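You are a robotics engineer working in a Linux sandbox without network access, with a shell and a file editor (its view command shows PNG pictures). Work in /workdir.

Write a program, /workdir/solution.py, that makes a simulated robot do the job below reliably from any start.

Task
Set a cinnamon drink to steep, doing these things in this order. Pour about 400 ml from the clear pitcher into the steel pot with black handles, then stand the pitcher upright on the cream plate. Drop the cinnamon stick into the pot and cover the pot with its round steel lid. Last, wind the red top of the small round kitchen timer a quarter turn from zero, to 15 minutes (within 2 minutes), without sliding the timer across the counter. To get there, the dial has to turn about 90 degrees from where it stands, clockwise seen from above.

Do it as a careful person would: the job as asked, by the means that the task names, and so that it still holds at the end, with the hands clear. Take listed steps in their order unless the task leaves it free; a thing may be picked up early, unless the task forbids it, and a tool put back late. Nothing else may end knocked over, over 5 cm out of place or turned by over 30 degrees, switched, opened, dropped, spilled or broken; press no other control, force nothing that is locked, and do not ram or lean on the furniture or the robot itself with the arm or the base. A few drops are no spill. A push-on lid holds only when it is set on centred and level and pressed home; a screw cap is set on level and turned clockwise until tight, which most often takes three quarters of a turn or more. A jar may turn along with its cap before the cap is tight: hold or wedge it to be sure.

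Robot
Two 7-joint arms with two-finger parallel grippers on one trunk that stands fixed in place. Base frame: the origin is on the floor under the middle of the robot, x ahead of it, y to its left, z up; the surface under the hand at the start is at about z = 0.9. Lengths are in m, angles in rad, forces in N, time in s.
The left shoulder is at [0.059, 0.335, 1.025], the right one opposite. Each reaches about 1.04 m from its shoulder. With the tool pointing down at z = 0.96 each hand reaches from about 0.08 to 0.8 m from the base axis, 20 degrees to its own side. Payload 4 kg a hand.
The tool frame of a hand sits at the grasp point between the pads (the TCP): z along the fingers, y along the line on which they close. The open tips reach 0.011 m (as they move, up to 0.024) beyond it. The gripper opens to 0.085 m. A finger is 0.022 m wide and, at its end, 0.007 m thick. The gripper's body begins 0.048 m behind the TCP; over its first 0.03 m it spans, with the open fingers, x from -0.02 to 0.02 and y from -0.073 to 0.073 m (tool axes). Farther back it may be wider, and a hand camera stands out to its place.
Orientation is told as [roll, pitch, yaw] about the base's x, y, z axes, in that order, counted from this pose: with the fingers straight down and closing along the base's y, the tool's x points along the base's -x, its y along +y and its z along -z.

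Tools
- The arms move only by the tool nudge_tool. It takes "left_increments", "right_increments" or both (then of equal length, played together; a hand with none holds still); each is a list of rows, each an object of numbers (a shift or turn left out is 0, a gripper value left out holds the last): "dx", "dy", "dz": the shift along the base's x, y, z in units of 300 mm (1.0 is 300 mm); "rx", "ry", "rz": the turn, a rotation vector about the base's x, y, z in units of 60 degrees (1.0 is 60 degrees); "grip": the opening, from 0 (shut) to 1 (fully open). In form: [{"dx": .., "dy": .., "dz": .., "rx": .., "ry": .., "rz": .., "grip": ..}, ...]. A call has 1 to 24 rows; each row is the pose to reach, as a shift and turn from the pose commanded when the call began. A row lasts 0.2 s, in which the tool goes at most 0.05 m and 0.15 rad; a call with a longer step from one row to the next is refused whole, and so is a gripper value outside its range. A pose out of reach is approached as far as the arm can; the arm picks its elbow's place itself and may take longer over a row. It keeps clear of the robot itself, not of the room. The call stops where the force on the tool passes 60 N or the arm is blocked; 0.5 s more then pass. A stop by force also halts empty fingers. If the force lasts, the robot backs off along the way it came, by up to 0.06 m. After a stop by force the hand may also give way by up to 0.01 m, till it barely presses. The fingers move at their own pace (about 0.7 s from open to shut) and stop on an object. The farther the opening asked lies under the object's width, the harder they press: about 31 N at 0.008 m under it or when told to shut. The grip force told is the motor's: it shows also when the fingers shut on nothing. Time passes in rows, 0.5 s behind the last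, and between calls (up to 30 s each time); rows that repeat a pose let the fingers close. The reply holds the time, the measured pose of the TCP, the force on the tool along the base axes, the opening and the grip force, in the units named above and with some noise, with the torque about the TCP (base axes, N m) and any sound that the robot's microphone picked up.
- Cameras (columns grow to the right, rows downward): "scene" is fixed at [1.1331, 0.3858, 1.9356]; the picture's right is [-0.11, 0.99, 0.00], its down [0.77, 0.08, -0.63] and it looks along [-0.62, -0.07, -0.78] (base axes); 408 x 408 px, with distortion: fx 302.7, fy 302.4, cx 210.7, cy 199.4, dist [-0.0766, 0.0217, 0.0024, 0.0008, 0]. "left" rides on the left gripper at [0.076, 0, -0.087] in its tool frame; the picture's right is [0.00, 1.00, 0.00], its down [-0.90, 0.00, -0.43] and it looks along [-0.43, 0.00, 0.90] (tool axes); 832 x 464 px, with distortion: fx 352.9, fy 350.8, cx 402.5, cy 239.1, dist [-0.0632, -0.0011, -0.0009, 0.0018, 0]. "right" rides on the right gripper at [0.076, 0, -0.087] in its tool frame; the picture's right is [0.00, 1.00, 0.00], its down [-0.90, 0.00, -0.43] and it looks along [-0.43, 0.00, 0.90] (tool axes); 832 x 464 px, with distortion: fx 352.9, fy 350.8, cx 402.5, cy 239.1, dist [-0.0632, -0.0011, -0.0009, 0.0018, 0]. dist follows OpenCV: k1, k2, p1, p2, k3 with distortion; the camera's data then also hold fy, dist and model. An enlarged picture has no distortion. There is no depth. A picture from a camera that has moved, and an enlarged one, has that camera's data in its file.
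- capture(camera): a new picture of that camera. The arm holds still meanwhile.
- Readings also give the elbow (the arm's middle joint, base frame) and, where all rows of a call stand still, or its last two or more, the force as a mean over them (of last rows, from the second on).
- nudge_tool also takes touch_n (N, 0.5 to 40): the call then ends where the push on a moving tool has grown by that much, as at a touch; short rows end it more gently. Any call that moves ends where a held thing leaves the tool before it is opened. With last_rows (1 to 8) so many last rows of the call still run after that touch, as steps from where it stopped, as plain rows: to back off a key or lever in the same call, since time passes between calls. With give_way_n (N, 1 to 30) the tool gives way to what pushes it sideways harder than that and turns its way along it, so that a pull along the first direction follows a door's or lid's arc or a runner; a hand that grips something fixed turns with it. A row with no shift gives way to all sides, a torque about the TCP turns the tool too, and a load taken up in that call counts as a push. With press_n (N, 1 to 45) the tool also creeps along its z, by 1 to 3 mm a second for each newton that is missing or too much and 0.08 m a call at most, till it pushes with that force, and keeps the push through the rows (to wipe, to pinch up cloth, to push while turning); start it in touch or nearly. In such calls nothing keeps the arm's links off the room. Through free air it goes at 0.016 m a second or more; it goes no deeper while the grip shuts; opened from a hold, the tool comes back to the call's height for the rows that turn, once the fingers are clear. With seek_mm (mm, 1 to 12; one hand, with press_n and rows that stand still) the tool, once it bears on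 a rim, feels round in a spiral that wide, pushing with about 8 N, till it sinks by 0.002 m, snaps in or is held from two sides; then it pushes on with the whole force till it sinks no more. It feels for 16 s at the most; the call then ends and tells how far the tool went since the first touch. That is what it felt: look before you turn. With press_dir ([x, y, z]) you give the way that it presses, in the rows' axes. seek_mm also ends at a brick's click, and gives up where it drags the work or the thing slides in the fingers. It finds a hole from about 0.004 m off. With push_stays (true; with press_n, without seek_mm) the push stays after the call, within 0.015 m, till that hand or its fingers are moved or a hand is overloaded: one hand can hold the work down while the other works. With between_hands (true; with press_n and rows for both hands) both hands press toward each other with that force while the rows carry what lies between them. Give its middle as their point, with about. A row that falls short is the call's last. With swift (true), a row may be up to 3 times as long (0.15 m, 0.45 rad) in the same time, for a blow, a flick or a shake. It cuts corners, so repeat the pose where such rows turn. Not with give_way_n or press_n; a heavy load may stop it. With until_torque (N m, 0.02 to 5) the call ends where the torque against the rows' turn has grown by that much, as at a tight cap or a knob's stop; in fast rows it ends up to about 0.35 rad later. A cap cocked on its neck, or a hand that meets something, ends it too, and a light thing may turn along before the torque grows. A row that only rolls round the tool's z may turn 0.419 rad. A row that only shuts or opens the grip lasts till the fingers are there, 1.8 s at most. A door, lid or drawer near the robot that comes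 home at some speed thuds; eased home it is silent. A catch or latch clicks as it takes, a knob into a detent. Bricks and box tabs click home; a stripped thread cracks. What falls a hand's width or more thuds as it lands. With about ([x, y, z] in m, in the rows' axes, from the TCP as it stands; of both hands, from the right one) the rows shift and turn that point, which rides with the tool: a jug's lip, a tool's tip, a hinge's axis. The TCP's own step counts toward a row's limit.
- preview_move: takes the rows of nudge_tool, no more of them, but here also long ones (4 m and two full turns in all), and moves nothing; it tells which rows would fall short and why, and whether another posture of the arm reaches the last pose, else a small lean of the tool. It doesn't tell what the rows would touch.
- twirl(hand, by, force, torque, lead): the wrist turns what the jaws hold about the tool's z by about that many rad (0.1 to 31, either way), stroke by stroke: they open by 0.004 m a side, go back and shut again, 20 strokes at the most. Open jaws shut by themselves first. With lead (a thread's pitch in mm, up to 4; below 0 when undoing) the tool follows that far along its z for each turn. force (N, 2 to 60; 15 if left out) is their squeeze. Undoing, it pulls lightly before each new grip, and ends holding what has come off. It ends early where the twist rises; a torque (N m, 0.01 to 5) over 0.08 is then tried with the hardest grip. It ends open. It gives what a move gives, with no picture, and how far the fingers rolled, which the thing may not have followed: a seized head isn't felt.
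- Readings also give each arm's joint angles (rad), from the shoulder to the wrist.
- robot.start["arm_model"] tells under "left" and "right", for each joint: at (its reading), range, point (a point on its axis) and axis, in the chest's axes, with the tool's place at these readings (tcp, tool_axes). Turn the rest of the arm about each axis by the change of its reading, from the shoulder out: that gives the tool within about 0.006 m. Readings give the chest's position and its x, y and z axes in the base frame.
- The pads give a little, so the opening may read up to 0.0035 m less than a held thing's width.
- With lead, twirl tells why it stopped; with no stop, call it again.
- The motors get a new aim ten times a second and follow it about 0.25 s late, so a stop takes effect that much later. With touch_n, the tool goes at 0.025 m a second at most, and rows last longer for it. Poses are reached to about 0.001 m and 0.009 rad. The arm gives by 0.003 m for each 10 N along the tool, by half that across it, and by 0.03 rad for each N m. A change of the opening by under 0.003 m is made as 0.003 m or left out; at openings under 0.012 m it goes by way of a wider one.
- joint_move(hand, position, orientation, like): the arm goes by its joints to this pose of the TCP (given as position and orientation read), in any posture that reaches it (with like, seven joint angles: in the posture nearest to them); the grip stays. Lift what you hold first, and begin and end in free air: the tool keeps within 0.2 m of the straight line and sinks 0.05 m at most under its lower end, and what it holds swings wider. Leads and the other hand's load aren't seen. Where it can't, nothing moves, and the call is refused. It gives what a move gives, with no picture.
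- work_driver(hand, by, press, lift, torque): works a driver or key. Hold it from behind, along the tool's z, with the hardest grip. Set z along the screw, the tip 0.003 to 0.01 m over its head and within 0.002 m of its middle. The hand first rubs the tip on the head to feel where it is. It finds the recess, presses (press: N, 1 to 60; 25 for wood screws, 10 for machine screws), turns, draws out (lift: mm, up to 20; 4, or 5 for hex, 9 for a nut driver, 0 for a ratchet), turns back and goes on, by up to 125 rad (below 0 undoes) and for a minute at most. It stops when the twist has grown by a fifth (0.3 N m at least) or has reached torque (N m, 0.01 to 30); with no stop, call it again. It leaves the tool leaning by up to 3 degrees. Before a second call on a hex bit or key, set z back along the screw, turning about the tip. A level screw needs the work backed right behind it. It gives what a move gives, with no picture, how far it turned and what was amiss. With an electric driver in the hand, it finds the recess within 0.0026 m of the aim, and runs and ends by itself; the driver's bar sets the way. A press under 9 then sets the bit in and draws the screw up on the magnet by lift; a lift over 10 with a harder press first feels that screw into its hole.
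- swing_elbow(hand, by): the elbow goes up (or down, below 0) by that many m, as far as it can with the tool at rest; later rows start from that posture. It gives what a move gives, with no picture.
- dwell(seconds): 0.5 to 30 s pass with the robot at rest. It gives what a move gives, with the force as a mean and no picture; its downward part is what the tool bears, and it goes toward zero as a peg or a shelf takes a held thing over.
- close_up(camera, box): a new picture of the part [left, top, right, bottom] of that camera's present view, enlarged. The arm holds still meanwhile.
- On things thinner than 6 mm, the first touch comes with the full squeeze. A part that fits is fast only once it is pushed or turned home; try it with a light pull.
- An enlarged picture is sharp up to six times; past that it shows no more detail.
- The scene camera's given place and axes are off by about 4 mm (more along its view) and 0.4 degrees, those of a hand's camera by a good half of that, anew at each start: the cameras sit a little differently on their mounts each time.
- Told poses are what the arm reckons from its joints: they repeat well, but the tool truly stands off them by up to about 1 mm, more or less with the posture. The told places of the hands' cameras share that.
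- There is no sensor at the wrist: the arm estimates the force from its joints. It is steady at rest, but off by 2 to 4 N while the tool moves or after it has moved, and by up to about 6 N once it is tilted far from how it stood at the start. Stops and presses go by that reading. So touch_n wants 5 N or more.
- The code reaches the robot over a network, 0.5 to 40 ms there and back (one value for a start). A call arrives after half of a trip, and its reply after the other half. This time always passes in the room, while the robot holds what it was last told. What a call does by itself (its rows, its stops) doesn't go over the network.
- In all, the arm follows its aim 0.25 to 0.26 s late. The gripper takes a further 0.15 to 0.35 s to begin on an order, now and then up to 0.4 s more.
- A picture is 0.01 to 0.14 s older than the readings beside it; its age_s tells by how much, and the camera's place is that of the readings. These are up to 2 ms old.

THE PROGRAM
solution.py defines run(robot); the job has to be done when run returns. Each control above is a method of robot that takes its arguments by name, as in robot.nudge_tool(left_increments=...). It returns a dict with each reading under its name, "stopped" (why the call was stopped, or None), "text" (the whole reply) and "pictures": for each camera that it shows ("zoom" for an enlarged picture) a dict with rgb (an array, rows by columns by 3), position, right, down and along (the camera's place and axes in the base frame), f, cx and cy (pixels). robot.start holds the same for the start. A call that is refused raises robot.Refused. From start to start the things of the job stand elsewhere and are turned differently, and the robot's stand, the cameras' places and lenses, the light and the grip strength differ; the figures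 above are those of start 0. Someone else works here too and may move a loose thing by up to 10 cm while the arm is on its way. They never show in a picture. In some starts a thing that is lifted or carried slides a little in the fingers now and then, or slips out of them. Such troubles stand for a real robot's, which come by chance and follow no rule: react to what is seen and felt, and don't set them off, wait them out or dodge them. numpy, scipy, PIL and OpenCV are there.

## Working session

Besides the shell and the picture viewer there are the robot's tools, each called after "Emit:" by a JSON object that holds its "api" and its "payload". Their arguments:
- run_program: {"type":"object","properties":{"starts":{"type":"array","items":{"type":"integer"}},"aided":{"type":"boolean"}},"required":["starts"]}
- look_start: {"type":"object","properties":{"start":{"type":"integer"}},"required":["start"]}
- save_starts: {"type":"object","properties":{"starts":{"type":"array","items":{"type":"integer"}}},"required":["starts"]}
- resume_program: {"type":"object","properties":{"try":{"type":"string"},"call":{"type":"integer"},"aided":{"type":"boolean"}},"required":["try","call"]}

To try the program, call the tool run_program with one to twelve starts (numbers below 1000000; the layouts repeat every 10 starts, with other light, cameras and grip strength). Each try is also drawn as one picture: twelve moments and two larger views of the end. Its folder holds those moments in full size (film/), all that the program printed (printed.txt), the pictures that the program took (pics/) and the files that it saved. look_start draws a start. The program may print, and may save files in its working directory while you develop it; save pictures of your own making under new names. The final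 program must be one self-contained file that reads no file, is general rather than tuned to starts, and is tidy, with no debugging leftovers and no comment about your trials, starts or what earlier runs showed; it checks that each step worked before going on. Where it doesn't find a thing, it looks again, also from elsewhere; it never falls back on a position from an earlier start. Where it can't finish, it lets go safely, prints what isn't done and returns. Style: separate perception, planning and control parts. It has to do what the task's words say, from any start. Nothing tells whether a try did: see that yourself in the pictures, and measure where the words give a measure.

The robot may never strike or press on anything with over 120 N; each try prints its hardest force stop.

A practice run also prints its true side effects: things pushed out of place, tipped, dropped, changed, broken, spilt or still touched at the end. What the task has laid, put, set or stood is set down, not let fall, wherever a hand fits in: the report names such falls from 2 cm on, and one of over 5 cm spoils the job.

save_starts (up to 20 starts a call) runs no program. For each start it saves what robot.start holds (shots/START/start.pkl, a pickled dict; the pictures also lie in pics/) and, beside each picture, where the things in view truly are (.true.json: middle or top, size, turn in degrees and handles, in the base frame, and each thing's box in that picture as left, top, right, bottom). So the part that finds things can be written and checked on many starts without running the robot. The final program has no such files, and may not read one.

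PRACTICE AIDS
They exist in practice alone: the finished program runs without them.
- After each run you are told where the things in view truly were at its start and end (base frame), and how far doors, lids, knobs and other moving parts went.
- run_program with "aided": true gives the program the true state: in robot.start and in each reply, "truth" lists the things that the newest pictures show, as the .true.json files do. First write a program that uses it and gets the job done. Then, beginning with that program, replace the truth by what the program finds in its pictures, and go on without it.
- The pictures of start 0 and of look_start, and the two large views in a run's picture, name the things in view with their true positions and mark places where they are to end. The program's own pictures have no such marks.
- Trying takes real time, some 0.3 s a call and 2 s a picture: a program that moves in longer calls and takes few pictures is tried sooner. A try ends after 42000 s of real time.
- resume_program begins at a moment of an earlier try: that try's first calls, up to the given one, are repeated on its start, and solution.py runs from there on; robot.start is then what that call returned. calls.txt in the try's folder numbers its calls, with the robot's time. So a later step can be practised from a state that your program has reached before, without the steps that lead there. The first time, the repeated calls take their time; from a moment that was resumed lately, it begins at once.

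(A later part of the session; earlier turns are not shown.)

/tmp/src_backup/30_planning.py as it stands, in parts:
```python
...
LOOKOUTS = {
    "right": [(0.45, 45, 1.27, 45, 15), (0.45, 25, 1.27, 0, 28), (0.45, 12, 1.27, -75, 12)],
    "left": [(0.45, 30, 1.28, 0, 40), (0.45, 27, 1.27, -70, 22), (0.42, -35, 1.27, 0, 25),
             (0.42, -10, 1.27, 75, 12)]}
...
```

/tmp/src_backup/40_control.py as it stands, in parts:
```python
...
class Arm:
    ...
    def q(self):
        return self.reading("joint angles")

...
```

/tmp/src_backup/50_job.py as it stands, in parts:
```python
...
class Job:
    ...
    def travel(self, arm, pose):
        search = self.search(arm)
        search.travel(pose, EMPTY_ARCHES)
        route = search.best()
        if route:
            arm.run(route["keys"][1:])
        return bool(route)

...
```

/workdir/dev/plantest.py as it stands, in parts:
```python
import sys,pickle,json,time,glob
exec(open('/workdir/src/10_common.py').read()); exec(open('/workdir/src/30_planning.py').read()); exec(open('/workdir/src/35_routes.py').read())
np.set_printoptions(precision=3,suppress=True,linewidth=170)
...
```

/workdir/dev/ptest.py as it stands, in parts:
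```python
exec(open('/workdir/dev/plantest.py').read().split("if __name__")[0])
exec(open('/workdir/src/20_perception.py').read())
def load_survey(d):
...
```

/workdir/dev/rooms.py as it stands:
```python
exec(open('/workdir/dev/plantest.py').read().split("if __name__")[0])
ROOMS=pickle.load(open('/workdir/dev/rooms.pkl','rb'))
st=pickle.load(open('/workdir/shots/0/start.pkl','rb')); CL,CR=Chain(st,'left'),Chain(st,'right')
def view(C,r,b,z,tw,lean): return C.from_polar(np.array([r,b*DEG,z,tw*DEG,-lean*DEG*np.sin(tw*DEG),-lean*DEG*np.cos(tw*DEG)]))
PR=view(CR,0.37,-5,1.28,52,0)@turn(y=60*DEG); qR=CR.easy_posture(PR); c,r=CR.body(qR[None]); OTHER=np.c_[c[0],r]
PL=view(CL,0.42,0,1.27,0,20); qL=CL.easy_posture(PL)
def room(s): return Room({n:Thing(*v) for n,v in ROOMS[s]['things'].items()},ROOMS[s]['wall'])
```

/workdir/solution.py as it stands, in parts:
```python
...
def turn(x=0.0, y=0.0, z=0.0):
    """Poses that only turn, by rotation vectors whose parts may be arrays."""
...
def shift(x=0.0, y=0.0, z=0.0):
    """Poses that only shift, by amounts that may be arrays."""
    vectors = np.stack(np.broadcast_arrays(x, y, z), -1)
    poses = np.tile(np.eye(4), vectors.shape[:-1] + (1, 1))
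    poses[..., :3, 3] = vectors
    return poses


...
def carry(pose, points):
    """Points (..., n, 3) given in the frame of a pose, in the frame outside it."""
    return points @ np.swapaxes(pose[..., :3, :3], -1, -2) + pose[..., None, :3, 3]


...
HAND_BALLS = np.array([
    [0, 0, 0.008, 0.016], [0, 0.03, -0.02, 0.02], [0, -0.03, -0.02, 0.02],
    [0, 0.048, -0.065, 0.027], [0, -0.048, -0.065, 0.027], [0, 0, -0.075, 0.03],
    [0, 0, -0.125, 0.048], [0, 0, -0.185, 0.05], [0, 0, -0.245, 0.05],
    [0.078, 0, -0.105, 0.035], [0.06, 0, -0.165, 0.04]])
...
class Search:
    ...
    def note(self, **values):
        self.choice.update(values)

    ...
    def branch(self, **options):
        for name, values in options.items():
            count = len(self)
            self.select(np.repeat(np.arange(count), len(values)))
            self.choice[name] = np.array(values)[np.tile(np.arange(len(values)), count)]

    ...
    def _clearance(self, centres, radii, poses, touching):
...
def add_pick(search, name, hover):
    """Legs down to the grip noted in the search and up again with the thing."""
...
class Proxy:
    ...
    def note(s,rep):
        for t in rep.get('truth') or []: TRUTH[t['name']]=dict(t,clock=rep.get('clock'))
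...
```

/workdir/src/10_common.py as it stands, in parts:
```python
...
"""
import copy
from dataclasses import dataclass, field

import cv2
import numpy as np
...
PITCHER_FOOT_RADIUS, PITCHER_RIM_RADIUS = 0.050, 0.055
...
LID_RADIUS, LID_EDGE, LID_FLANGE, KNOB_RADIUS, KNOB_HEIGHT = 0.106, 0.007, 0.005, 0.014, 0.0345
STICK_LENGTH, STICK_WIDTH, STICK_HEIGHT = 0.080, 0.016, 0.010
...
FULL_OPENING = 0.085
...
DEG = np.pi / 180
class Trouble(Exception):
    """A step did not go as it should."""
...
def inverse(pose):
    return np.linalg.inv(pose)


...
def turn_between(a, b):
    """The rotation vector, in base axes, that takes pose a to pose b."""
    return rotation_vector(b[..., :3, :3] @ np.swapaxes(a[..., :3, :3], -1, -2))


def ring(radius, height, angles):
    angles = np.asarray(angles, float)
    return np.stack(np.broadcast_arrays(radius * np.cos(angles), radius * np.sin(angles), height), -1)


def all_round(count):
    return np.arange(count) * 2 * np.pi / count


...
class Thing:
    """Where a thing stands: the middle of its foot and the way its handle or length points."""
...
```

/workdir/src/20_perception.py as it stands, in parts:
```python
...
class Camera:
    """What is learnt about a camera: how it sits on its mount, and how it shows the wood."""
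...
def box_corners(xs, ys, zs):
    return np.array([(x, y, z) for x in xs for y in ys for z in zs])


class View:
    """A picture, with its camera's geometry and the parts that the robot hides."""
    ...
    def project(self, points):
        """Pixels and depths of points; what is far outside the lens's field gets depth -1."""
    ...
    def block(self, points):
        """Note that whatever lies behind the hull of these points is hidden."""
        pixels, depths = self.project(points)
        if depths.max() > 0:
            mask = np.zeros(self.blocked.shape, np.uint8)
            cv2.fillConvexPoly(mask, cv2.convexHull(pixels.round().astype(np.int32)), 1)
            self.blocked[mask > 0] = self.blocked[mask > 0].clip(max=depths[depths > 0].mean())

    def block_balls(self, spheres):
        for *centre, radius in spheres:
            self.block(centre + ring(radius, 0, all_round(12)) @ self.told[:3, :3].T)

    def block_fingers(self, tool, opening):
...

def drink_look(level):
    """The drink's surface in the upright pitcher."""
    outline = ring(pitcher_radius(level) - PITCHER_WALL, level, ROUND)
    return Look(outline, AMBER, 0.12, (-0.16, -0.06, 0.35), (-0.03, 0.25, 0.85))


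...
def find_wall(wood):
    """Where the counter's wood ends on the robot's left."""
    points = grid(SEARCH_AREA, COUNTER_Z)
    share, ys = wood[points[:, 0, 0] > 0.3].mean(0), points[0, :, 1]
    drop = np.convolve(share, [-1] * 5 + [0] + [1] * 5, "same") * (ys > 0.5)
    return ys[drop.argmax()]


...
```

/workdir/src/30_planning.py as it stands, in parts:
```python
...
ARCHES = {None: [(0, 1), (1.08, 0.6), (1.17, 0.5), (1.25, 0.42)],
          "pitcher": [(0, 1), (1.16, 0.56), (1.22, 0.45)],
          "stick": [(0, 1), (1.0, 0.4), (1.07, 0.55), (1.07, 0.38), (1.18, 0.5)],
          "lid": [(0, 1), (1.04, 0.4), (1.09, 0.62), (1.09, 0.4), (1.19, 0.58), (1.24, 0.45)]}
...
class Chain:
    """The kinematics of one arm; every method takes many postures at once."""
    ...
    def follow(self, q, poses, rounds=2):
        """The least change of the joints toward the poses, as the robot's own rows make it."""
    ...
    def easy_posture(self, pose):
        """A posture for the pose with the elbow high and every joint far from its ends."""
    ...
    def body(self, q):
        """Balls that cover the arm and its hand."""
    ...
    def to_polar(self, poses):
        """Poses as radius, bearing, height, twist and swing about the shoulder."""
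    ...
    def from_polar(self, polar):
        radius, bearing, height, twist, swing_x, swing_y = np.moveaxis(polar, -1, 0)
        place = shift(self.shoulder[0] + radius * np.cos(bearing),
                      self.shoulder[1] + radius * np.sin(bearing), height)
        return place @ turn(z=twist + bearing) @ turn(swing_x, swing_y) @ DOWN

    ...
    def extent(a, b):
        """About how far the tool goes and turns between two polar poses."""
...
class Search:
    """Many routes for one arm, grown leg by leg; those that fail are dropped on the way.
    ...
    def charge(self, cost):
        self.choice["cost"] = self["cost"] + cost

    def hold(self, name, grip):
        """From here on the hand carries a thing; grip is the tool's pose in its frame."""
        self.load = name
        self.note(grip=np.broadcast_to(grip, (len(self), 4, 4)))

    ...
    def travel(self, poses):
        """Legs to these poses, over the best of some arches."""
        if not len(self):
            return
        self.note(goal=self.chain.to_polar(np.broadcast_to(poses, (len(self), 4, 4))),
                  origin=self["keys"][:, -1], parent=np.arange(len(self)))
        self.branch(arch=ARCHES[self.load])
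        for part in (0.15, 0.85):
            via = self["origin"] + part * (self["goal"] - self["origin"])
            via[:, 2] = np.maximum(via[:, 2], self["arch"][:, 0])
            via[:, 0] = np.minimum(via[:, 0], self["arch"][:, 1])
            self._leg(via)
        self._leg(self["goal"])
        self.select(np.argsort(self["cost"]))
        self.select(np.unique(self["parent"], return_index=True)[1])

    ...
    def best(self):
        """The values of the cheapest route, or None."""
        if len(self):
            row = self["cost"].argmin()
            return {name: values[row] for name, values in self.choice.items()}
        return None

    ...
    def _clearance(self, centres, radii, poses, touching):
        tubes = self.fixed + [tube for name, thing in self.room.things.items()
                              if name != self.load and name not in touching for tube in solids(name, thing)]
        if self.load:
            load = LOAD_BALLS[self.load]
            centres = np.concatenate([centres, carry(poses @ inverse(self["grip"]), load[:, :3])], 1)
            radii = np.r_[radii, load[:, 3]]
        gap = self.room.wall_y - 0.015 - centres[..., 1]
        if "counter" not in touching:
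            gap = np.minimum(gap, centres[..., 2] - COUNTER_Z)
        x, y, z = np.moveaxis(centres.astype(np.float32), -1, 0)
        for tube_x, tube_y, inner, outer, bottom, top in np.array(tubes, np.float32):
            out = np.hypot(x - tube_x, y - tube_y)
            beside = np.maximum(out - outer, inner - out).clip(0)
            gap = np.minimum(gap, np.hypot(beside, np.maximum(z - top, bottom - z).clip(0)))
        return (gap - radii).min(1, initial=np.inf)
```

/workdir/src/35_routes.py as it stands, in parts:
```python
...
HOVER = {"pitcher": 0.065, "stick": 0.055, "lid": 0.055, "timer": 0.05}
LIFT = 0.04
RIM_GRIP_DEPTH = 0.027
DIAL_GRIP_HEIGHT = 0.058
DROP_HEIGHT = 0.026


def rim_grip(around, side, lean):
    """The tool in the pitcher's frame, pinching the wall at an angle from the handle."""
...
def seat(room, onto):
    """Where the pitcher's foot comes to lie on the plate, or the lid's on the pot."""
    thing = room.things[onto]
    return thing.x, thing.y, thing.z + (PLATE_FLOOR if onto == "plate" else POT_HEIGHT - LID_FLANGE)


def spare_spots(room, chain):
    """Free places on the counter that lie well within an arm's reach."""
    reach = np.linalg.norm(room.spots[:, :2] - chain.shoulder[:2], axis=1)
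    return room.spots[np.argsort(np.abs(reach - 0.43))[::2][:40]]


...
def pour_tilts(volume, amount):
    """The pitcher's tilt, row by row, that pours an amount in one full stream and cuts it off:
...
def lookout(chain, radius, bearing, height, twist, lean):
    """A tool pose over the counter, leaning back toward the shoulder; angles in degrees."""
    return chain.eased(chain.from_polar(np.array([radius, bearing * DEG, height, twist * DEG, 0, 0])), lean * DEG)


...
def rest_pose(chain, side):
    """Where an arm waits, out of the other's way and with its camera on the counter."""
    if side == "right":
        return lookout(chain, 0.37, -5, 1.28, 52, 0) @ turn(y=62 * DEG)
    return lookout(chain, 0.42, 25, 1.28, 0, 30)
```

```bash
cd /workdir
ls runs/011_start9; grep -n "press_n" -r dev/*.py runs/011_start9/*.py | head; cat > dev/seq.py <<'E'
exec(open('/workdir/dev/rooms.py').read())
from functools import partial
LEANS={"pitcher":[(0,),(-12,12),(-24,24)],"stick":[(0,-15,15),(-30,30,-45,45)],"lid":[(-20,20,0),(-35,35),(-50,50)]}
class A:
    def __init__(s,C,P): s.C=C; s.P=P; s.q=C.easy_posture(P); s.load=None; s.grip=None
    def balls(s):
        c,r=s.C.body(s.q[None]); return np.c_[c[0],r]
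    def run(s,keys):
        here=s.C.to_polar(s.P); T=0
        for k in keys:
            w,a=s.C.extent(here,k); T+=0.3*max(w/.045,a/.13)
            for p in np.linspace(0,1,20)[1:]: s.q=s.C.follow(s.q[None],s.C.from_polar(here+p*(k-here))[None],3)[0][0]
            here=k
        s.P=s.C.from_polar(here); return round(T,1)
def plan(a,o,R,*adds):
    S=Search(a.C,a.q,a.P,R,o.balls()); t=time.time()
    if a.load: S.hold(a.load,a.grip)
    for add in adds: add(S)
    b=S.best(); plan.t=round(time.time()-t,1); return b
def pick(a,o,R,name,onward,tiers=None):
    for leans in tiers or LEANS[name]:
        b=plan(a,o,R,partial(add_pick,name=name,leans=leans),onward)
        if b:
            T=a.run(b['keys'][1:b['over']+2]); a.load=name; a.grip=b['grip']
            print('  pick',name,'lean',round(b['lean']/DEG),'around',round(b['around']/DEG),'cost %.2f'%b['cost'],'cpu',plan.t,'T',T); return b
        print('  no',name,leans,plan.t)
def put(a,o,R,spots,onto):
    b=plan(a,o,R,partial(add_put,spots=spots,onto=onto))
    if not b: print('  NO PUT',onto,plan.t); return
    T=a.run(b['keys'][1:]); R.things[a.load]=Thing(*b['spot'],b['put_yaw']); print('  put',a.load,onto,'cost %.2f'%b['cost'],'ease',round(b['ease']/DEG),'cpu',plan.t,'T',T,'zmax %.2f'%b['keys'][:,2].max()); a.load=None; return b
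for s in [int(x) for x in sys.argv[1:]] or (10,1,2,4,5,6,17,8,9):
    R=room(s); print('layout',s)
    xs,ys=np.meshgrid(np.arange(.36,.7,.032),np.arange(-.2,.6,.032)); R.spots=np.c_[xs.ravel(),ys.ravel(),np.full(xs.size,.9)]
    L,Q=A(CL,lookout(CL,*LOOKOUTS['left'][-1])),A(CR,rest_pose(CR,'right'))
    tilts=pour_tilts(875,400)-SAG
    if not pick(L,Q,R,'pitcher',partial(add_pour,tilts=tilts)): continue
    b=plan(L,Q,R,partial(add_pour,tilts=tilts)); print('  pour',b and (round(b['way']/DEG),b['aside'],b['entry'],round(b['cost'],2)),plan.t)
    if not b: continue
    L.run(b['keys'][1:b['at_gate']])
    if not put(L,Q,R,[seat(R,'plate')],'plate'):
        if not put(L,Q,R,spare_spots(R,CL),None): continue
        if not pick(L,Q,R,'pitcher',partial(add_put,spots=[seat(R,'plate')],onto='plate')): continue
        put(L,Q,R,[seat(R,'plate')],'plate')
    if not pick(L,Q,R,'stick',add_drop): continue
    b=plan(L,Q,R,add_drop); print('  drop',b and (round(b['ease']/DEG),b['back'],round(b['cost'],2),'zmax %.2f'%b['keys'][:,2].max()),plan.t)
    if not b: continue
    L.run([*b['keys'][1:],b['keys'][-2]]); L.load=None; del R.things['stick']
    if not pick(L,Q,R,'lid',partial(add_put,spots=[seat(R,'pot')],onto='pot')): continue
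    put(L,Q,R,[seat(R,'pot')],'pot')
    b=plan(L,Q,R,partial(add_wind,angle=91*DEG)); print('  wind left',b and round(b['cost'],2),plan.t)
    b=plan(L,Q,R,lambda S:S.travel(rest_pose(CL,'left'))); print('  rest',b and L.run(b['keys'][1:]))
    b=plan(Q,L,R,partial(add_wind,angle=91*DEG)); print('  wind right',b and round(b['cost'],2),plan.t)
    print('  looks',[int(bool(plan(Q,L,R,partial(add_dial_look,bearings=[x],costs=0)))) for x in all_round(12)])
E
timeout 550 python3 dev/seq.py
```

```text
calls.txt
film
film.png
log.txt
pics
printed.txt
solution.py
runs/011_start9/solution.py:123:        Q.move(R=rot([0,0,-np.radians(20)])@Q.R,turn=0.04,press_n=f); sh(Q,f'turn {f}'); T(robot,'kitchen timer'); T(robot,'dial'); Q.sync()
layout 10
  pick pitcher lean 0 around -110 cost 3.29 cpu 1.4 T 4.7
  pour (150, np.float64(0.03), array([-0.03,  0.12,  0.  ]), np.float64(2.07)) 0.5
  put pitcher plate cost 1.34 ease 8 cpu 0.3 T 4.5 zmax 1.16
  pick stick lean 15 around 180 cost 1.27 cpu 0.6 T 4.3
  drop (12, np.float64(0.0), np.float64(0.7), 'zmax 1.18') 0.4
  pick lid lean 20 around 300 cost 1.33 cpu 0.9 T 7.3
  put lid pot cost 0.60 ease 0 cpu 0.3 T 7.9 zmax 1.24
  wind left 0.88 0.4
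  rest 2.1
  wind right 0.81 0.3
  looks [0, 1, 1, 1, 1, 1, 1, 1, 0, 0, 0, 0]
layout 1
  pick pitcher lean 0 around 110 cost 2.60 cpu 1.5 T 2.2
  pour (130, np.float64(0.0), array([-0.03,  0.12,  0.  ]), np.float64(1.47)) 1.1
  put pitcher plate cost 2.07 ease 8 cpu 0.3 T 5.8 zmax 1.16
  pick stick lean 0 around 180 cost 1.60 cpu 0.6 T 8.9
  drop (0, np.float64(0.025), np.float64(0.73), 'zmax 1.18') 0.4
  pick lid lean 20 around 280 cost 1.64 cpu 0.7 T 7.9
  put lid pot cost 0.86 ease 0 cpu 0.3 T 8.4 zmax 1.24
  wind left 0.87 0.3
  rest 1.8
  wind right 0.8 0.3
  looks [1, 0, 1, 1, 1, 1, 1, 1, 0, 0, 0, 1]
layout 2
  pick pitcher lean 0 around -110 cost 2.58 cpu 1.4 T 2.4
  pour (135, np.float64(0.0), array([-0.09,  0.  ,  0.01]), np.float64(1.42)) 1.2
  put pitcher plate cost 3.93 ease 8 cpu 0.2 T 6.2 zmax 1.16
  pick stick lean 15 around 180 cost 2.96 cpu 0.6 T 5.6
  drop (0, np.float64(0.0), np.float64(0.87), 'zmax 1.07') 0.5
  no lid (-20, 20, 0) 0.0
  pick lid lean -35 around 160 cost 2.12 cpu 0.8 T 7.7
  put lid pot cost 0.87 ease 0 cpu 0.3 T 8.3 zmax 1.24
  wind left None 0.0
  rest 6.9
  wind right 1.44 0.3
  looks [1, 1, 1, 1, 1, 1, 0, 0, 0, 0, 1, 1]
layout 4
  pick pitcher lean 0 around -110 cost 3.78 cpu 1.2 T 2.8
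  pour (160, np.float64(0.03), array([-0.03,  0.12,  0.  ]), np.float64(2.6)) 0.3
  put pitcher plate cost 1.58 ease 8 cpu 0.3 T 5.7 zmax 1.16
  pick stick lean 15 around 0 cost 1.79 cpu 0.5 T 5.0
  drop (24, np.float64(0.0), np.float64(1.16), 'zmax 1.18') 0.3
  pick lid lean 20 around 320 cost 2.08 cpu 0.7 T 7.4
  put lid pot cost 1.37 ease 0 cpu 0.3 T 8.1 zmax 1.24
  wind left 0.82 0.3
  rest 2.7
  wind right 0.84 0.3
  looks [1, 1, 1, 1, 1, 1, 1, 1, 0, 0, 0, 1]
layout 5
  pick pitcher lean 0 around -110 cost 2.76 cpu 1.4 T 1.7
  pour (155, np.float64(0.0), array([-0.03,  0.12,  0.  ]), np.float64(1.6)) 0.7
  NO PUT plate 0.1
  put pitcher None cost 0.46 ease 0 cpu 0.4 T 3.7 zmax 1.16
  no pitcher (0,) 0.4
  pick pitcher lean 12 around 85 cost 2.69 cpu 0.5 T 1.8
  put pitcher plate cost 1.27 ease 8 cpu 0.2 T 3.4 zmax 1.16
  pick stick lean 0 around 180 cost 1.45 cpu 0.6 T 6.0
  drop (12, np.float64(0.0), np.float64(0.75), 'zmax 1.18') 0.4
  pick lid lean 20 around 320 cost 3.24 cpu 0.7 T 7.5
  put lid pot cost 0.73 ease 0 cpu 0.3 T 8.3 zmax 1.24
  wind left 0.91 0.3
  rest 1.9
  wind right 0.79 0.3
  looks [1, 1, 1, 1, 1, 1, 1, 1, 0, 0, 1, 0]
layout 6
  pick pitcher lean 0 around 110 cost 2.61 cpu 1.4 T 3.0
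  pour (105, np.float64(0.0), array([-0.09,  0.  ,  0.01]), np.float64(1.45)) 1.4
  put pitcher plate cost 1.28 ease 8 cpu 0.2 T 3.8 zmax 1.18
  pick stick lean 0 around 180 cost 1.38 cpu 0.5 T 3.8
  drop (0, np.float64(0.025), np.float64(0.79), 'zmax 1.07') 0.3
  no lid (-20, 20, 0) 0.6
  pick lid lean -35 around 140 cost 5.53 cpu 0.7 T 6.3
  put lid pot cost 1.57 ease 0 cpu 0.2 T 6.2 zmax 1.19
  wind left 0.94 0.3
  rest 5.2
  wind right 0.85 0.3
  looks [1, 1, 1, 1, 1, 1, 1, 0, 0, 0, 0, 1]
layout 17
  pick pitcher lean 0 around -40 cost 2.59 cpu 1.6 T 1.9
  pour (155, np.float64(0.0), array([-0.09,  0.  ,  0.01]), np.float64(1.45)) 1.3
  put pitcher plate cost 1.37 ease 8 cpu 0.3 T 5.0 zmax 1.16
  pick stick lean 0 around 180 cost 1.21 cpu 0.5 T 4.0
  drop (0, np.float64(0.025), np.float64(0.65), 'zmax 1.07') 0.4
  pick lid lean 20 around 280 cost 1.56 cpu 0.8 T 7.6
  put lid pot cost 0.62 ease 0 cpu 0.3 T 8.0 zmax 1.24
  wind left 0.82 0.3
  rest 1.8
  wind right 0.82 0.3
  looks [0, 1, 1, 1, 1, 1, 1, 1, 0, 0, 0, 0]
layout 8
  no pitcher (0,) 0.5
  pick pitcher lean 12 around -110 cost 4.56 cpu 0.7 T 2.1
  pour (140, np.float64(0.05), array([-0.03,  0.12,  0.  ]), np.float64(3.18)) 0.3
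  put pitcher plate cost 0.84 ease 0 cpu 0.3 T 3.5 zmax 1.18
  pick stick lean 15 around 0 cost 2.28 cpu 0.5 T 3.2
  drop (24, np.float64(0.0), np.float64(1.44), 'zmax 1.18') 0.3
  pick lid lean 20 around 300 cost 1.78 cpu 0.9 T 8.4
  put lid pot cost 1.00 ease 0 cpu 0.3 T 8.5 zmax 1.19
  wind left 0.95 0.4
  rest 2.5
  wind right 0.81 0.3
  looks [1, 1, 1, 1, 1, 1, 1, 0, 0, 0, 1, 1]
layout 9
  pick pitcher lean 0 around -85 cost 4.25 cpu 0.8 T 1.9
  pour (160, np.float64(0.05), array([-0.03,  0.12,  0.  ]), np.float64(3.11)) 0.2
  put pitcher plate cost 1.34 ease 8 cpu 0.3 T 5.4 zmax 1.16
  pick stick lean 0 around 180 cost 1.77 cpu 0.6 T 4.3
  drop (12, np.float64(0.0), np.float64(1.21), 'zmax 1.18') 0.3
  no lid (-20, 20, 0) 0.4
  no lid (-35, 35) 0.3
  no lid (-50, 50) 0.3
```

```bash
cd /workdir && python3 - <<'E'
src=open('dev/seq.py').read().split("for s in [int")[0]; exec(src)
R=room(9); print(R)
R.things['pitcher']=Thing(*seat(R,'plate')); del R.things['stick']
L,Q=A(CL,lookout(CL,*LOOKOUTS['left'][-1])),A(CR,rest_pose(CR,'right'))
for leans in LEANS['lid']:
    S=Search(L.C,L.q,L.P,R,Q.balls()); add_pick(S,'lid',leans); print(leans,len(S),S['lean']/DEG,S['cost'])
    if len(S):
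        S.branch(spot=[seat(R,'pot')],put_yaw=all_round(18)); S.note(put=shift(*S['spot'].T)@turn(z=S['put_yaw'])@S['grip'])
        P=S['put']; print(S._clearance(carry(P,HAND_BALLS[:,:3]),HAND_BALLS[:,3],P,('pot','counter')).max())
for s in (10,1,2,4,5,6,17,8,9): R=room(s); print(s,R.wall_y,R.wall_y-R.things['pot'].y,np.hypot(*(R.things['pot'].xy-R.things['crock'].xy)))
E
sed -n 95,135p runs/011_start9/solution.py; cat runs/011_start9/log.txt | head -70
```

```text
Room(things={'pot': Thing(x=np.float64(0.523509538153171), y=np.float64(0.8408873713055824), z=0.9, yaw=np.float64(3.3510321638291125)), 'plate': Thing(x=np.float64(0.6061417146283503), y=np.float64(0.3111010131612695), z=0.9, yaw=np.float64(-6.580557758055343e-12)), 'lid': Thing(x=np.float64(0.6714863425904627), y=np.float64(0.05031685006898746), z=0.9, yaw=np.float64(-7.438075388463837e-12)), 'disc': Thing(x=np.float64(0.8180649065460024), y=np.float64(0.5374412092889516), z=0.9, yaw=np.float64(1.988567373049738e-12)), 'timer': Thing(x=np.float64(0.34969162482998717), y=np.float64(0.015657302562195982), z=0.9, yaw=np.float64(-6.765029846355424e-13)), 'stick': Thing(x=np.float64(0.39460746888751), y=np.float64(0.15515115768245463), z=0.9, yaw=np.float64(1.699006876331653)), 'pitcher': Thing(x=np.float64(0.41351413107041807), y=np.float64(0.37163214082613466), z=0.9, yaw=np.float64(1.4660765716752369)), 'crock': Thing(x=np.float64(0.8320000000000006), y=np.float64(0.8240000000000012), z=0.9, yaw=0.0)}, wall_y=np.float64(0.9680000000000013), spots=None)
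(-20, 20, 0) 10 [ 20.  20.  20.  20.  20.  20.  20. -20. -20.  20.] [0.778 0.789 0.791 0.81  0.838 0.87  0.905 0.936 0.94  1.165]
0.005540699911271275
(-35, 35) 10 [ 35.  35.  35.  35.  35.  35.  35. -35.  35.  35.] [1.104 1.108 1.126 1.147 1.184 1.214 1.252 1.266 1.32  1.908]
0.005540699911271275
(-50, 50) 6 [50. 50. 50. 50. 50. 50.] [1.429 1.452 1.518 2.1   2.453 2.476]
0.005540699911271275
10 0.9200000000000013 0.18996650741170795 0.2810931038914355
1 0.9200000000000013 0.2558893843132498 0.45796036776431925
2 0.9200000000000013 0.2709034050947797 0.3437455835548524
4 0.9680000000000013 0.13768893744963762 0.326638644836565
5 0.9200000000000013 0.24746291046728863 0.30007987903056843
6 0.9200000000000013 0.46976485619005126 0.4352962328463092
17 0.9680000000000013 0.2881820973190511 0.4831164397435452
8 0.9200000000000013 0.14322709960416402 0.2315111432896804
9 0.9680000000000013 0.12711262869441886 0.30895233994919474
        if not len(q): return None
        m=np.minimum(q-s.lo,s.hi-q).min(1); el=s.fk(q)[2][:,3,2]
        sc=np.minimum(m,0.5)+np.minimum(el,1.35)*2
        if near is not None: sc-=0.05*np.abs(q-near).sum(1)
        return q[sc.argmax()]
def goto(A,p,R):
    if not hasattr(A,'K'): A.K=Kin(A.r.start,A.side)
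    q=A.K.best(np.array(p),R,A.get('joint angles'))
    print('goto',np.round(p,3),None if q is None else np.round(q,2))
    try: A.jmove(p,R,q); A.show(' ->')
    except A.r.Refused as e: print('REFUSED',e); return False
    return True
def T(robot,name,tag=''):
    t=truth(robot.capture(camera='scene'),name); print('   ',tag,name,t and {k:t[k] for k in ('centre','yaw','tilt','foot_top_z','now') if k in t}); return t
def szoom(robot,P,half,cam='scene'):
    c=robot.capture(camera=cam)['pictures'][cam]
    Q=np.array(P)-c['position']; z=Q@c['along']; u=c['cx']+c['f']*(Q@c['right'])/z; v=c['cy']+c['f']*(Q@c['down'])/z
    h=half/z*c['f']; w=h*c['rgb'].shape[1]/c['rgb'].shape[0]
    robot.close_up(camera=cam,box=[max(0,int(u-w)),max(0,int(v-h)),min(c['rgb'].shape[1],int(u+w)),min(c['rgb'].shape[0],int(v+h))])
def sh(A,tag): print(tag,A.get('position'),'F',A.get('contact_force'),'T',A.get('ft_torque'),'op',A.get('opening'),A.get('grip_force'),A.last['stopped'],[l for l in A.last['text'].split('\n') if not l.startswith(('left_','right_','chest','clock')) and 'allow a turn' not in l])

def run(robot):
    L=Arm(robot,'left'); Q=Arm(robot,'right')
    goto(Q,[0.35,-0.1,1.25],tool(0,0,True))
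    goto(L,[0.4,0.4,1.25],tool(0,0,True))
    t=np.array(T(robot,'kitchen timer')['centre']); R=tool(np.radians(70),0,True)
    goto(Q,[*t[:2],1.1],R); Q.move([*t[:2],0.99]); t=np.array(T(robot,'kitchen timer')['centre']); Q.move([*t[:2],0.99]); Q.move([*t[:2],0.958],step=0.02); Q.grip(0); Q.dwell(1); sh(Q,'dial')
    for f in (3,6,9,12,16,20):
        Q.move(R=rot([0,0,-np.radians(20)])@Q.R,turn=0.04,press_n=f); sh(Q,f'turn {f}'); T(robot,'kitchen timer'); T(robot,'dial'); Q.sync()
    Q.grip(1,2); Q.move(Q.p+[0,0,0.1]); T(robot,'dial'); Q.dwell(30); T(robot,'dial')
    for a in (-90,0,90):
        u=np.array([np.cos(np.radians(a)),np.sin(np.radians(a)),0])
        Q.move(np.array([*t[:2],1.0])+0.06*u,tool(np.radians(a),0,True)); szoom(robot,t+[0,0,0.012],0.045,'right')
    Q.move([0.3,-0.25,1.2],tool(0,0,True))
    lid=np.array(T(robot,'steel pot lid')['centre']); pot=np.array(T(robot,'steel pot')['centre'])
    lam=np.radians(35); R=tool(np.radians(-25),lam,True); k=np.array([*lid[:2],0.9345])
    off=-R[:,2]*(0.022-0.009)+R[:,0]*0.003
    goto(L,k+off+[0,0,0.2],R); L.grip(0.6); L.move(k+off+[0,0,0.03]); k[:2]=T(robot,'steel pot lid')['centre'][:2]; L.move(k+off+[0,0,0.03]); L.move(k+off,step=0.005,touch_n=8); sh(L,'at')
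    L.grip(0); L.dwell(1); sh(L,'grip'); T(robot,'steel pot lid')
    L.move(L.p+[0,0,0.25],step=0.02); L.dwell(1); sh(L,'up'); T(robot,'steel pot lid')
    goto(Q,[0.45,-0.25,1.2],tool(0.9,1.2,True)); Q.move([0.45,-0.25,1.05],tool(0.9,1.7,True)); szoom(robot,k+[0,0,.23],0.07,'right')
goto [ 0.35 -0.1   1.25] [ 0.66  0.19 -0.01  0.98  0.    1.97 -0.67]
 -> t 9.3 p [ 0.3502 -0.1005  1.25  ] dp [ 0.2 -0.5  0. ] dR [0.23 0.   0.09] F [-0.7  0.2  0.7] T [-0.06  0.03 -0.03] op 0.0851 gf 0.1 q [ 0.688  0.188  0.035  0.984 -0.01   1.967 -0.656] stop None
goto [0.4  0.4  1.25] [-0.19  0.13  0.02  1.05 -0.    1.95  0.21]
 -> t 18.2 p [0.3997 0.3997 1.2504] dp [-0.3 -0.3  0.4] dR [0.17 0.12 0.32] F [-0.1  0.5 -0.9] T [-0.11 -0.09  0.08] op 0.0851 gf 0.0 q [-0.22   0.134 -0.021  1.052  0.007  1.957  0.197] stop None
     kitchen timer {'centre': [0.35, 0.016, 0.917], 'yaw': 27.0, 'tilt': 0, 'foot_top_z': [0.9, 0.934]}
goto [0.35  0.016 1.1  ] [ 0.74  0.34 -0.2   1.27  0.07  1.53  0.29]
 -> t 21.8 p [0.3502 0.0159 1.1   ] dp [ 0.2 -0.1  0. ] dR [-0.11 -0.14 -0.01] F [-0.2  1.3  0.1] T [-0.23 -0.08  0.06] op 0.0851 gf 0.2 q [ 0.728  0.346 -0.22   1.272  0.077  1.534  0.284] stop None
     kitchen timer {'centre': [0.35, 0.016, 0.917], 'yaw': 27.0, 'tilt': 0, 'foot_top_z': [0.9, 0.934]}
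dial [0.3498 0.0155 0.9581] F [-0.1 -0.8 -1. ] T [0.23 0.07 0.07] op 0.0616 24.5 None []
turn 3 [0.35   0.0162 0.958 ] F [-0.7 -1.5  2.9] T [0.09 0.33 0.05] op 0.0616 24.9 None []
     kitchen timer {'centre': [0.35, 0.017, 0.917], 'yaw': 10.0, 'tilt': 0, 'foot_top_z': [0.9, 0.935]}
     dial {'centre': [0.35, 0.017, 0.948], 'now': 3.3}
turn 6 [0.3514 0.017  0.9579] F [2.2 2.2 5.7] T [-0.24  0.09  0.13] op 0.0616 25.1 None []
     kitchen timer {'centre': [0.351, 0.017, 0.917], 'yaw': -2.0, 'tilt': 0, 'foot_top_z': [0.9, 0.935]}
     dial {'centre': [0.351, 0.017, 0.948], 'now': 10.9}
turn 9 [0.3526 0.0166 0.9579] F [4.7 1.  7.6] T [-0.29 -0.11  0.22] op 0.0616 24.6 None []
     kitchen timer {'centre': [0.352, 0.017, 0.917], 'yaw': -7.0, 'tilt': 0, 'foot_top_z': [0.9, 0.935]}
     dial {'centre': [0.352, 0.017, 0.948], 'now': 26.0}
turn 12 [0.3516 0.0169 0.9576] F [ 1.1  0.6 11.6] T [-0.3   0.21  0.24] op 0.0616 24.4 None []
     kitchen timer {'centre': [0.352, 0.017, 0.917], 'yaw': -9.0, 'tilt': 0, 'foot_top_z': [0.9, 0.935]}
     dial {'centre': [0.352, 0.017, 0.948], 'now': 44.2}
turn 16 [0.3515 0.0168 0.9573] F [-1.3 -1.6 16.4] T [ 0.01 -0.07  0.21] op 0.0616 24.9 None []
     kitchen timer {'centre': [0.352, 0.017, 0.917], 'yaw': -9.0, 'tilt': 0, 'foot_top_z': [0.9, 0.934]}
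     dial {'centre': [0.352, 0.017, 0.948], 'now': 64.0}
turn 20 [0.3516 0.017  0.9564] F [-1.  -2.1 19.7] T [-0.31  0.14  0.24] op 0.0616 25.1 None []
     kitchen timer {'centre': [0.352, 0.017, 0.917], 'yaw': -9.0, 'tilt': 0, 'foot_top_z': [0.9, 0.934]}
     dial {'centre': [0.352, 0.017, 0.948], 'now': 83.7}
     dial {'centre': [0.352, 0.017, 0.948], 'now': 83.3}
     dial {'centre': [0.352, 0.017, 0.948], 'now': 80.2}
     steel pot lid {'centre': [0.672, 0.05, 0.919], 'yaw': 65.0, 'tilt': 0, 'foot_top_z': [0.9, 0.939]}
     steel pot {'centre': [0.525, 0.843, 0.954], 'yaw': 11.0, 'tilt': 0, 'foot_top_z': [0.9, 1.008]}
goto [0.667 0.052 1.147] [ 0.29  0.45 -0.23  1.15  0.14  0.94 -0.08]
 -> t 91.5 p [0.6671 0.0515 1.1462] dp [-0.4 -0.6 -0.7] dR [ 0.13  0.06 -0.06] F [-2.2  0.7 -0.9] T [-0.25 -0.21  0.01] op 0.0851 gf 0.2 q [ 0.297  0.445 -0.223  1.152  0.141  0.946 -0.079] stop None
     steel pot lid {'centre': [0.672, 0.05, 0.919], 'yaw': 65.0, 'tilt': 0, 'foot_top_z': [0.9, 0.939]}
at [0.6678 0.0519 0.9461] F [-2.7  0.  -0.4] T [-0.24 -0.32  0.21] op 0.0513 0.0 None []
grip [0.6679 0.052  0.947 ] F [-1.4 -0.1 -0.5] T [ 0.07 -0.2   0.17] op 0.0277 25.0 None []
     steel pot lid {'centre': [0.672, 0.05, 0.92], 'yaw': 65.0, 'tilt': 0, 'foot_top_z': [0.9, 0.939]}
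up [0.6671 0.0522 1.1969] F [-2.5  0.3 -3.5] T [-0.2  -0.25  0.22] op 0.0277 24.7 None []
     steel pot lid {'centre': [0.671, 0.051, 1.169], 'yaw': 65.0, 'tilt': 0, 'foot_top_z': [1.15, 1.189]}
goto [ 0.45 -0.25  1.2 ] [-0.31 -0.08  0.28  2.08 -1.24  1.34  1.95]
 -> t 111.9 p [ 0.4501 -0.2498  1.2   ] dp [0.1 0.2 0. ] dR [-0.07  0.27 -0.11] F [ 0.   2.9 -1.4] T [ 0.03  0.17 -0.26] op 0.0851 gf 0.1 q [-0.223 -0.086  0.354  2.082 -1.234  1.325  1.941] stop None
over [0.5211 0.8398 1.0947] F [-0.3 -0.8 -1.8] T [ 0.06 -0.26  0.19] op 0.0277 25.1 None []
     steel pot lid {'centre': [0.523, 0.842, 1.062], 'yaw': 133.0, 'tilt': 2, 'foot_top_z': [1.038, 1.085]}
     steel pot {'centre': [0.525, 0.843, 0.954], 'yaw': 11.0, 'tilt': 0, 'foot_top_z': [0.9, 1.008]}
down 0 [0.5218 0.8395 1.0554] F [-0.8  0.5  0.5] T [ 0.   -0.15 -0.12] op 0.0281 24.8 stopped in row 9 (left hand): the force on the tool changed by as much as was asked; the commanded pose now lies on the row's line, as far along as the tool got ["stopped in row 9 (left hand): the force on the tool changed by as much as was asked; the commanded pose now lies on the row's line, as far along as the tool got"]
     steel pot lid {'centre': [0.524, 0.842, 1.023], 'yaw': 133.0, 'tilt': 0, 'foot_top_z': [1.003, 1.042]}
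    released steel pot lid {'centre': [0.524, 0.842, 1.023], 'yaw': 133.0, 'tilt': 0, 'foot_top_z': [1.003, 1.042]}
     steel pot {'centre': [0.525, 0.843, 0.954], 'yaw': 11.0, 'tilt': 0, 'foot_top_z': [0.9, 1.008]}
down 0.003 [0.524  0.8399 1.0532] F [-0.3 -0.4 -0.1] T [ 0.08 -0.1   0.16] op 0.0277 25.2 stopped in row 11 (left hand): the force on the tool changed by as much as was asked; the commanded pose now lies on the row's line, as far along as the tool got ["stopped in row 11 (left hand): the force on the tool changed by as much as was asked; the commanded pose now lies on the row's line, as far along as the tool got"]
     steel pot lid {'centre': [0.528, 0.844, 1.026], 'yaw': 133.0, 'tilt': 2, 'foot_top_z': [1.002, 1.049]}
    released steel pot lid {'centre': [0.528, 0.844, 1.026], 'yaw': 133.0, 'tilt': 2, 'foot_top_z': [1.002, 1.049]}
     steel pot {'centre': [0.525, 0.843, 0.954], 'yaw': 11.0, 'tilt': 0, 'foot_top_z': [0.9, 1.008]}
down 0.006 [0.5278 0.8393 1.0569] F [-2.8  0.2 -1.5] T [-0.14 -0.51 -0.03] op 0.0277 25.1 stopped in row 9 (left hand): the force on the tool changed by as much as was asked; the commanded pose now lies on the row's line, as far along as the tool got ["stopped in row 9 (left hand): the force on the tool changed by as much as was asked; the commanded pose now lies on the row's line, as far along as the tool got"]
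     steel pot lid {'centre': [0.532, 0.843, 1.026], 'yaw': 133.0, 'tilt': 2, 'foot_top_z': [1.001, 1.051]}
    released steel pot lid {'centre': [0.531, 0.843, 1.026], 'yaw': 133.0, 'tilt': 2, 'foot_top_z': [1.001, 1.051]}
     steel pot {'centre': [0.525, 0.843, 0.954], 'yaw': 11.0, 'tilt': 0, 'foot_top_z': [0.9, 1.008]}
down 0.01 [0.5309 0.8391 1.0591] F [-0.8  0.9 -1.2] T [ 0.   -0.14  0.08] op 0.0281 25.1 stopped in row 8 (left hand): the force on the tool changed by as much as was asked; the commanded pose now lies on the row's line, as far along as the tool got ["stopped in row 8 (left hand): the force on the tool changed by as much as was asked; the commanded pose now lies on the row's line, as far along as the tool got"]
     steel pot lid {'centre': [0.535, 0.842, 1.026], 'yaw': 133.0, 'tilt': 3, 'foot_top_z': [0.999, 1.053]}
    released steel pot lid {'centre': [0.535, 0.842, 1.026], 'yaw': 133.0, 'tilt': 3, 'foot_top_z': [0.999, 1.053]}
```

```bash
cd /workdir && python3 - <<'E'
import re
p='src/10_common.py'; s=open(p).read()
s=s.replace("import copy\nfrom dataclasses import dataclass, field\n","from dataclasses import dataclass, field\nfrom functools import partial\n")
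open(p,'w').write(s)
p='src/30_planning.py'; s=open(p).read()
s=s.replace("gap = self.room.wall_y - 0.015 - centres[..., 1]","gap = self.room.wall_y - centres[..., 1]")
s=s.replace("""        self.branch(arch=ARCHES[self.load])
""","""        self.branch(arch=ARCHES[self.load])
        if self.load:
            self.charge(3 * (self["arch"][:, 0] - self["goal"][:, 2]).clip(0))
""")
open(p,'w').write(s)
p='src/20_perception.py'; s=open(p).read()
s=s.replace('''    """Where the counter's wood ends on the robot's left."""''','''    """How far the counter is surely free of the wall on the robot's left."""''')
s=s.replace("    return ys[drop.argmax()]\n","    return ys[drop.argmax()] - 0.015\n")
open(p,'w').write(s)
p='dev/rooms.py'; s=open(p).read(); s=s.replace("ROOMS[s]['wall'])","ROOMS[s]['wall']-0.015)"); open(p,'w').write(s)
p='dev/seq.py'; s=open(p).read(); s=s.replace("del R.things['stick']\n","del R.things['stick']; R.wall_y=max(R.wall_y,R.things['pot'].y+LID_RADIUS+0.015)\n"); open(p,'w').write(s)

p='src/35_routes.py'; s=open(p).read()
s=s.replace('''LIFT = 0.04
''','''LIFT = 0.04

# For each thing, the leans of the hand in degrees: each group is tried only if those before it fail.
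LEANS = {"pitcher": [(0,), (-12, 12), (-24, 24)],
         "stick": [(0, -15, 15), (-30, 30, -45, 45)],
         "lid": [(0, -20, 20), (-35, 35), (-50, 50)]}
''')
open(p,'w').write(s)
E
cat > src/40_control.py <<'E'
# ======================================================================================
# Control
# ======================================================================================

MOST_ROWS = 24
ROW_SHIFT_UNIT, ROW_TURN_UNIT = 0.3, 60 * DEG

# The most that the tool shifts and turns in one row.
BRISK, STEADY, GENTLE = (0.045, 0.13), (0.028, 0.09), (0.012, 0.05)
PACES = {None: BRISK, "stick": BRISK, "lid": (0.036, 0.11), "pitcher": STEADY}

# For each thing, the opening with which the hand comes to it and the openings that tell of a hold.
WIDE = {"pitcher": 0.03, "stick": 0.04, "lid": 0.05, "timer": FULL_OPENING}
HELD = {"pitcher": (0.001, 0.013), "stick": (0.006, 0.021), "lid": (0.02, 0.034), "timer": (0.052, 0.066)}


class Arm:
    """One arm: its readings, what it carries, and its moves as calls to the robot."""

    def __init__(self, robot, side):
        self.robot, self.side = robot, side
        self.chain = Chain(robot.start, side)
        self.reply = robot.start
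        self.aim = self.pose
        self.load, self.grip = None, None

    def reading(self, name):
        return np.array(self.reply[f"{self.side}_{name}"])

    @property
    def pose(self):
        pose = shift(*self.reading("position"))
        upright = Rotation.from_euler("xyz", self.reading("orientation")).as_matrix()
        pose[:3, :3] = upright @ np.diag([-1, 1, -1])
        return pose

    @property
    def q(self):
        return self.reading("joint angles")

    @property
    def opening(self):
        return float(self.reading("opening"))

    @property
    def load_pose(self):
        return self.pose @ inverse(self.grip)

    def holds(self, name):
        least, most = HELD[name]
        return least < self.opening < most and self.reading("grip_force") > 5

    def balls(self):
        centres, radii = self.chain.body(self.q[None])
        return np.column_stack([centres[0], radii])

    def nudge(self, poses, opening=None, **options):
        """Play the poses as one call; tells whether a touch that was asked for ended it."""
        more = {} if opening is None else {"grip": float(np.clip(opening / FULL_OPENING, 0, 1))}
        shifts = (poses[:, :3, 3] - self.aim[:3, 3]) / ROW_SHIFT_UNIT
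        turns = turn_between(self.aim, poses) / ROW_TURN_UNIT
        rows = [dict(zip(("dx", "dy", "dz", "rx", "ry", "rz"), map(float, row)), **more)
                for row in np.hstack([shifts, turns])]
        self.reply = self.robot.nudge_tool(**{f"{self.side}_increments": rows}, **options)
        stopped, short = self.reply["stopped"], "out of reach" in self.reply["text"]
        self.aim = self.pose if stopped or short or "press_n" in options else poses[-1]
        touched = bool(stopped) and "as much as was asked" in stopped
        if stopped and not touched:
            raise Trouble(f"the {self.side} arm stopped: {stopped}")
        if short and np.linalg.norm(self.pose[:3, 3] - poses[-1, :3, 3]) > 0.004:
            raise Trouble(f"the {self.side} arm fell short of its pose")
        if self.load and not self.holds(self.load):
            raise Trouble(f"the {self.load} is no longer in the hand")
        return touched

    def run(self, keys, pace=None, opening=None):
        """Go through polar key poses, easing in and out of each."""
        pace = pace or PACES[self.load]
        pieces, here = [], self.chain.to_polar(self.aim)
        for key in keys:
            way, angle = self.chain.extent(here, key)
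            count = 1.5 * max(way / pace[0], angle / pace[1])
            if way > 2e-4 or angle > 2e-3:
                cuts = int(count / MOST_ROWS) + 1
                time = np.linspace(0, 1, int(count / cuts) + 2)[1:]
                for cut in range(cuts):
                    parts = (cut + time ** 2 * (3 - 2 * time)) / cuts
                    pieces.append(self.chain.from_polar(here + parts[:, None] * (key - here)))
            here = key
        while pieces:
            poses = pieces.pop(0)
            while pieces and len(poses) + len(pieces[0]) <= MOST_ROWS:
                poses = np.concatenate([poses, pieces.pop(0)])
            self.nudge(poses, opening)

    def move(self, *poses, pace=GENTLE):
        self.run(self.chain.to_polar(np.array(poses)), pace)

    def feel_toward(self, point, force, step):
        """Go straight to a point in short rows, unless something bears first; tells whether it did."""
        way = point - self.aim[:3, 3]
        parts = np.linspace(0, 1, min(MOST_ROWS, int(np.linalg.norm(way) / step) + 1) + 1)[1:]
        return self.nudge(shift(*np.outer(way, parts)) @ self.aim, touch_n=force)

    def set_opening(self, opening):
        self.nudge(self.aim[None], opening)

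    def let_go(self):
        name, self.load = self.load, None
        self.set_opening(WIDE[name])

    def press_and_turn(self, angle, force):
        """Build up a push along the fingers and keep it while the hand turns about them."""
        angles = np.r_[np.zeros(4), np.linspace(0, angle, int(abs(angle) / 0.11) + 2)[1:], angle, angle]
        self.nudge(self.aim @ turn(z=angles), press_n=force)

    def press_and_circle(self, radius, force):
        """Push down and rub round in a spiral that ends where it began."""
        radii = radius * np.interp(np.arange(20), [1, 5, 16, 19], [0, 0.7, 1, 0])
        self.nudge(shift(*ring(radii, 0, np.arange(20) * 0.8).T) @ self.aim, press_n=force, press_dir=[0, 0, -1])

    def dwell(self, seconds):
        self.reply = self.robot.dwell(seconds=float(seconds))

    def take_posture(self, pose):
        """Go by the joints to a pose in free air, into an easy posture."""
        angles = Rotation.from_matrix(pose[:3, :3] @ np.diag([-1, 1, -1])).as_euler("xyz")
        self.reply = self.robot.joint_move(
            hand=self.side, position=pose[:3, 3].tolist(), orientation=angles.tolist(),
            like=self.chain.easy_posture(pose).tolist())
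        self.aim = self.pose if self.reply["stopped"] else pose


class Eyes:
    """Takes pictures and makes views of them."""

    def __init__(self, robot, arms):
        self.robot, self.arms = robot, arms
        self.cameras = {"left": Camera((0.002, 0.005)), "right": Camera((0.002, 0.005)),
                        "scene": Camera((0.004, 0.007))}
        self.first = [self._view(name, robot.start["pictures"][name]) for name in arms]

    def take(self, name, hide_load=True):
        return self._view(name, self.robot.capture(camera=name)["pictures"][name], hide_load)

    def enlarge(self, name, centre, radius, hide_load=True):
        """A view of a ball, enlarged if the camera has it in sight."""
        whole = self.take(name, hide_load)
        pixels, depths = whole.project(centre + ring(radius, 0, all_round(12)) @ whole.told[:3, :3].T)
        low, high = pixels.min(0).clip(0), np.minimum(pixels.max(0), whole.size - 1)
        if depths.max() < 0 or (high - low).min() < 12:
            return whole
        reply = self.robot.close_up(camera=name, box=[int(edge) for edge in (*low, *high)])
        return self._view(name, reply["pictures"]["zoom"], hide_load)

    def _view(self, name, picture, hide_load=True):
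        view = View(picture, self.cameras[name])
        for side, arm in self.arms.items():
            if side == name:
                view.block_fingers(arm.pose, arm.opening)
            else:
                view.block_balls(arm.balls())
            if arm.load and hide_load:
                view.block(carry(arm.load_pose, HULLS[arm.load]))
        return view


E
python3 - <<'E'
p='/workdir/src/20_perception.py'; s=open(p).read()
s=s.replace('''def drink_look(level):''','''# Points whose hull hides what lies behind a thing that is carried.
HULLS = {"pitcher": np.vstack([ring(PITCHER_RIM_RADIUS + 0.006, height, all_round(16)) for height in (0, 0.2)]),
         "lid": np.vstack([ring(LID_RADIUS + 0.005, height, all_round(24)) for height in (0, 0.014)]),
         "stick": box_corners((-0.045, 0.045), (-0.01, 0.01), (0, STICK_HEIGHT))}


def drink_look(level):''')
open(p,'w').write(s)
E
sed -n 1,12p dev/ptest.py; grep -n "rooms.pkl" -r dev/*.py | head -3
```

```text
exec(open('/workdir/dev/plantest.py').read().split("if __name__")[0])
exec(open('/workdir/src/20_perception.py').read())
def load_survey(d):
    D=pickle.load(open(d+'/log.pkl','rb')); st=D['start']
    C={s:Chain(st,s) for s in('left','right')}
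    cams=dict(left=Camera((0.002,0.005)),right=Camera((0.002,0.005)),scene=Camera((0.004,0.007)))
    def pose(s):
        P=shift(*st[s+'_position']); P[:3,:3]=Rotation.from_euler('xyz',st[s+'_orientation']).as_matrix()@np.diag([-1,1,-1]); return P
    log=[dict(cam=c,pic=p,L=(np.array(st['left_joint angles']),pose('left'),0.085),R=(np.array(st['right_joint angles']),pose('right'),0.085)) for c,p in st['pictures'].items() if c!='scene']+D['log']
    views=[]
    for e in log:
        v=View(e['pic'],cams[e['cam']]); v.name=e['cam']
dev/rooms.py:2:ROOMS=pickle.load(open('/workdir/dev/rooms.pkl','rb'))
```

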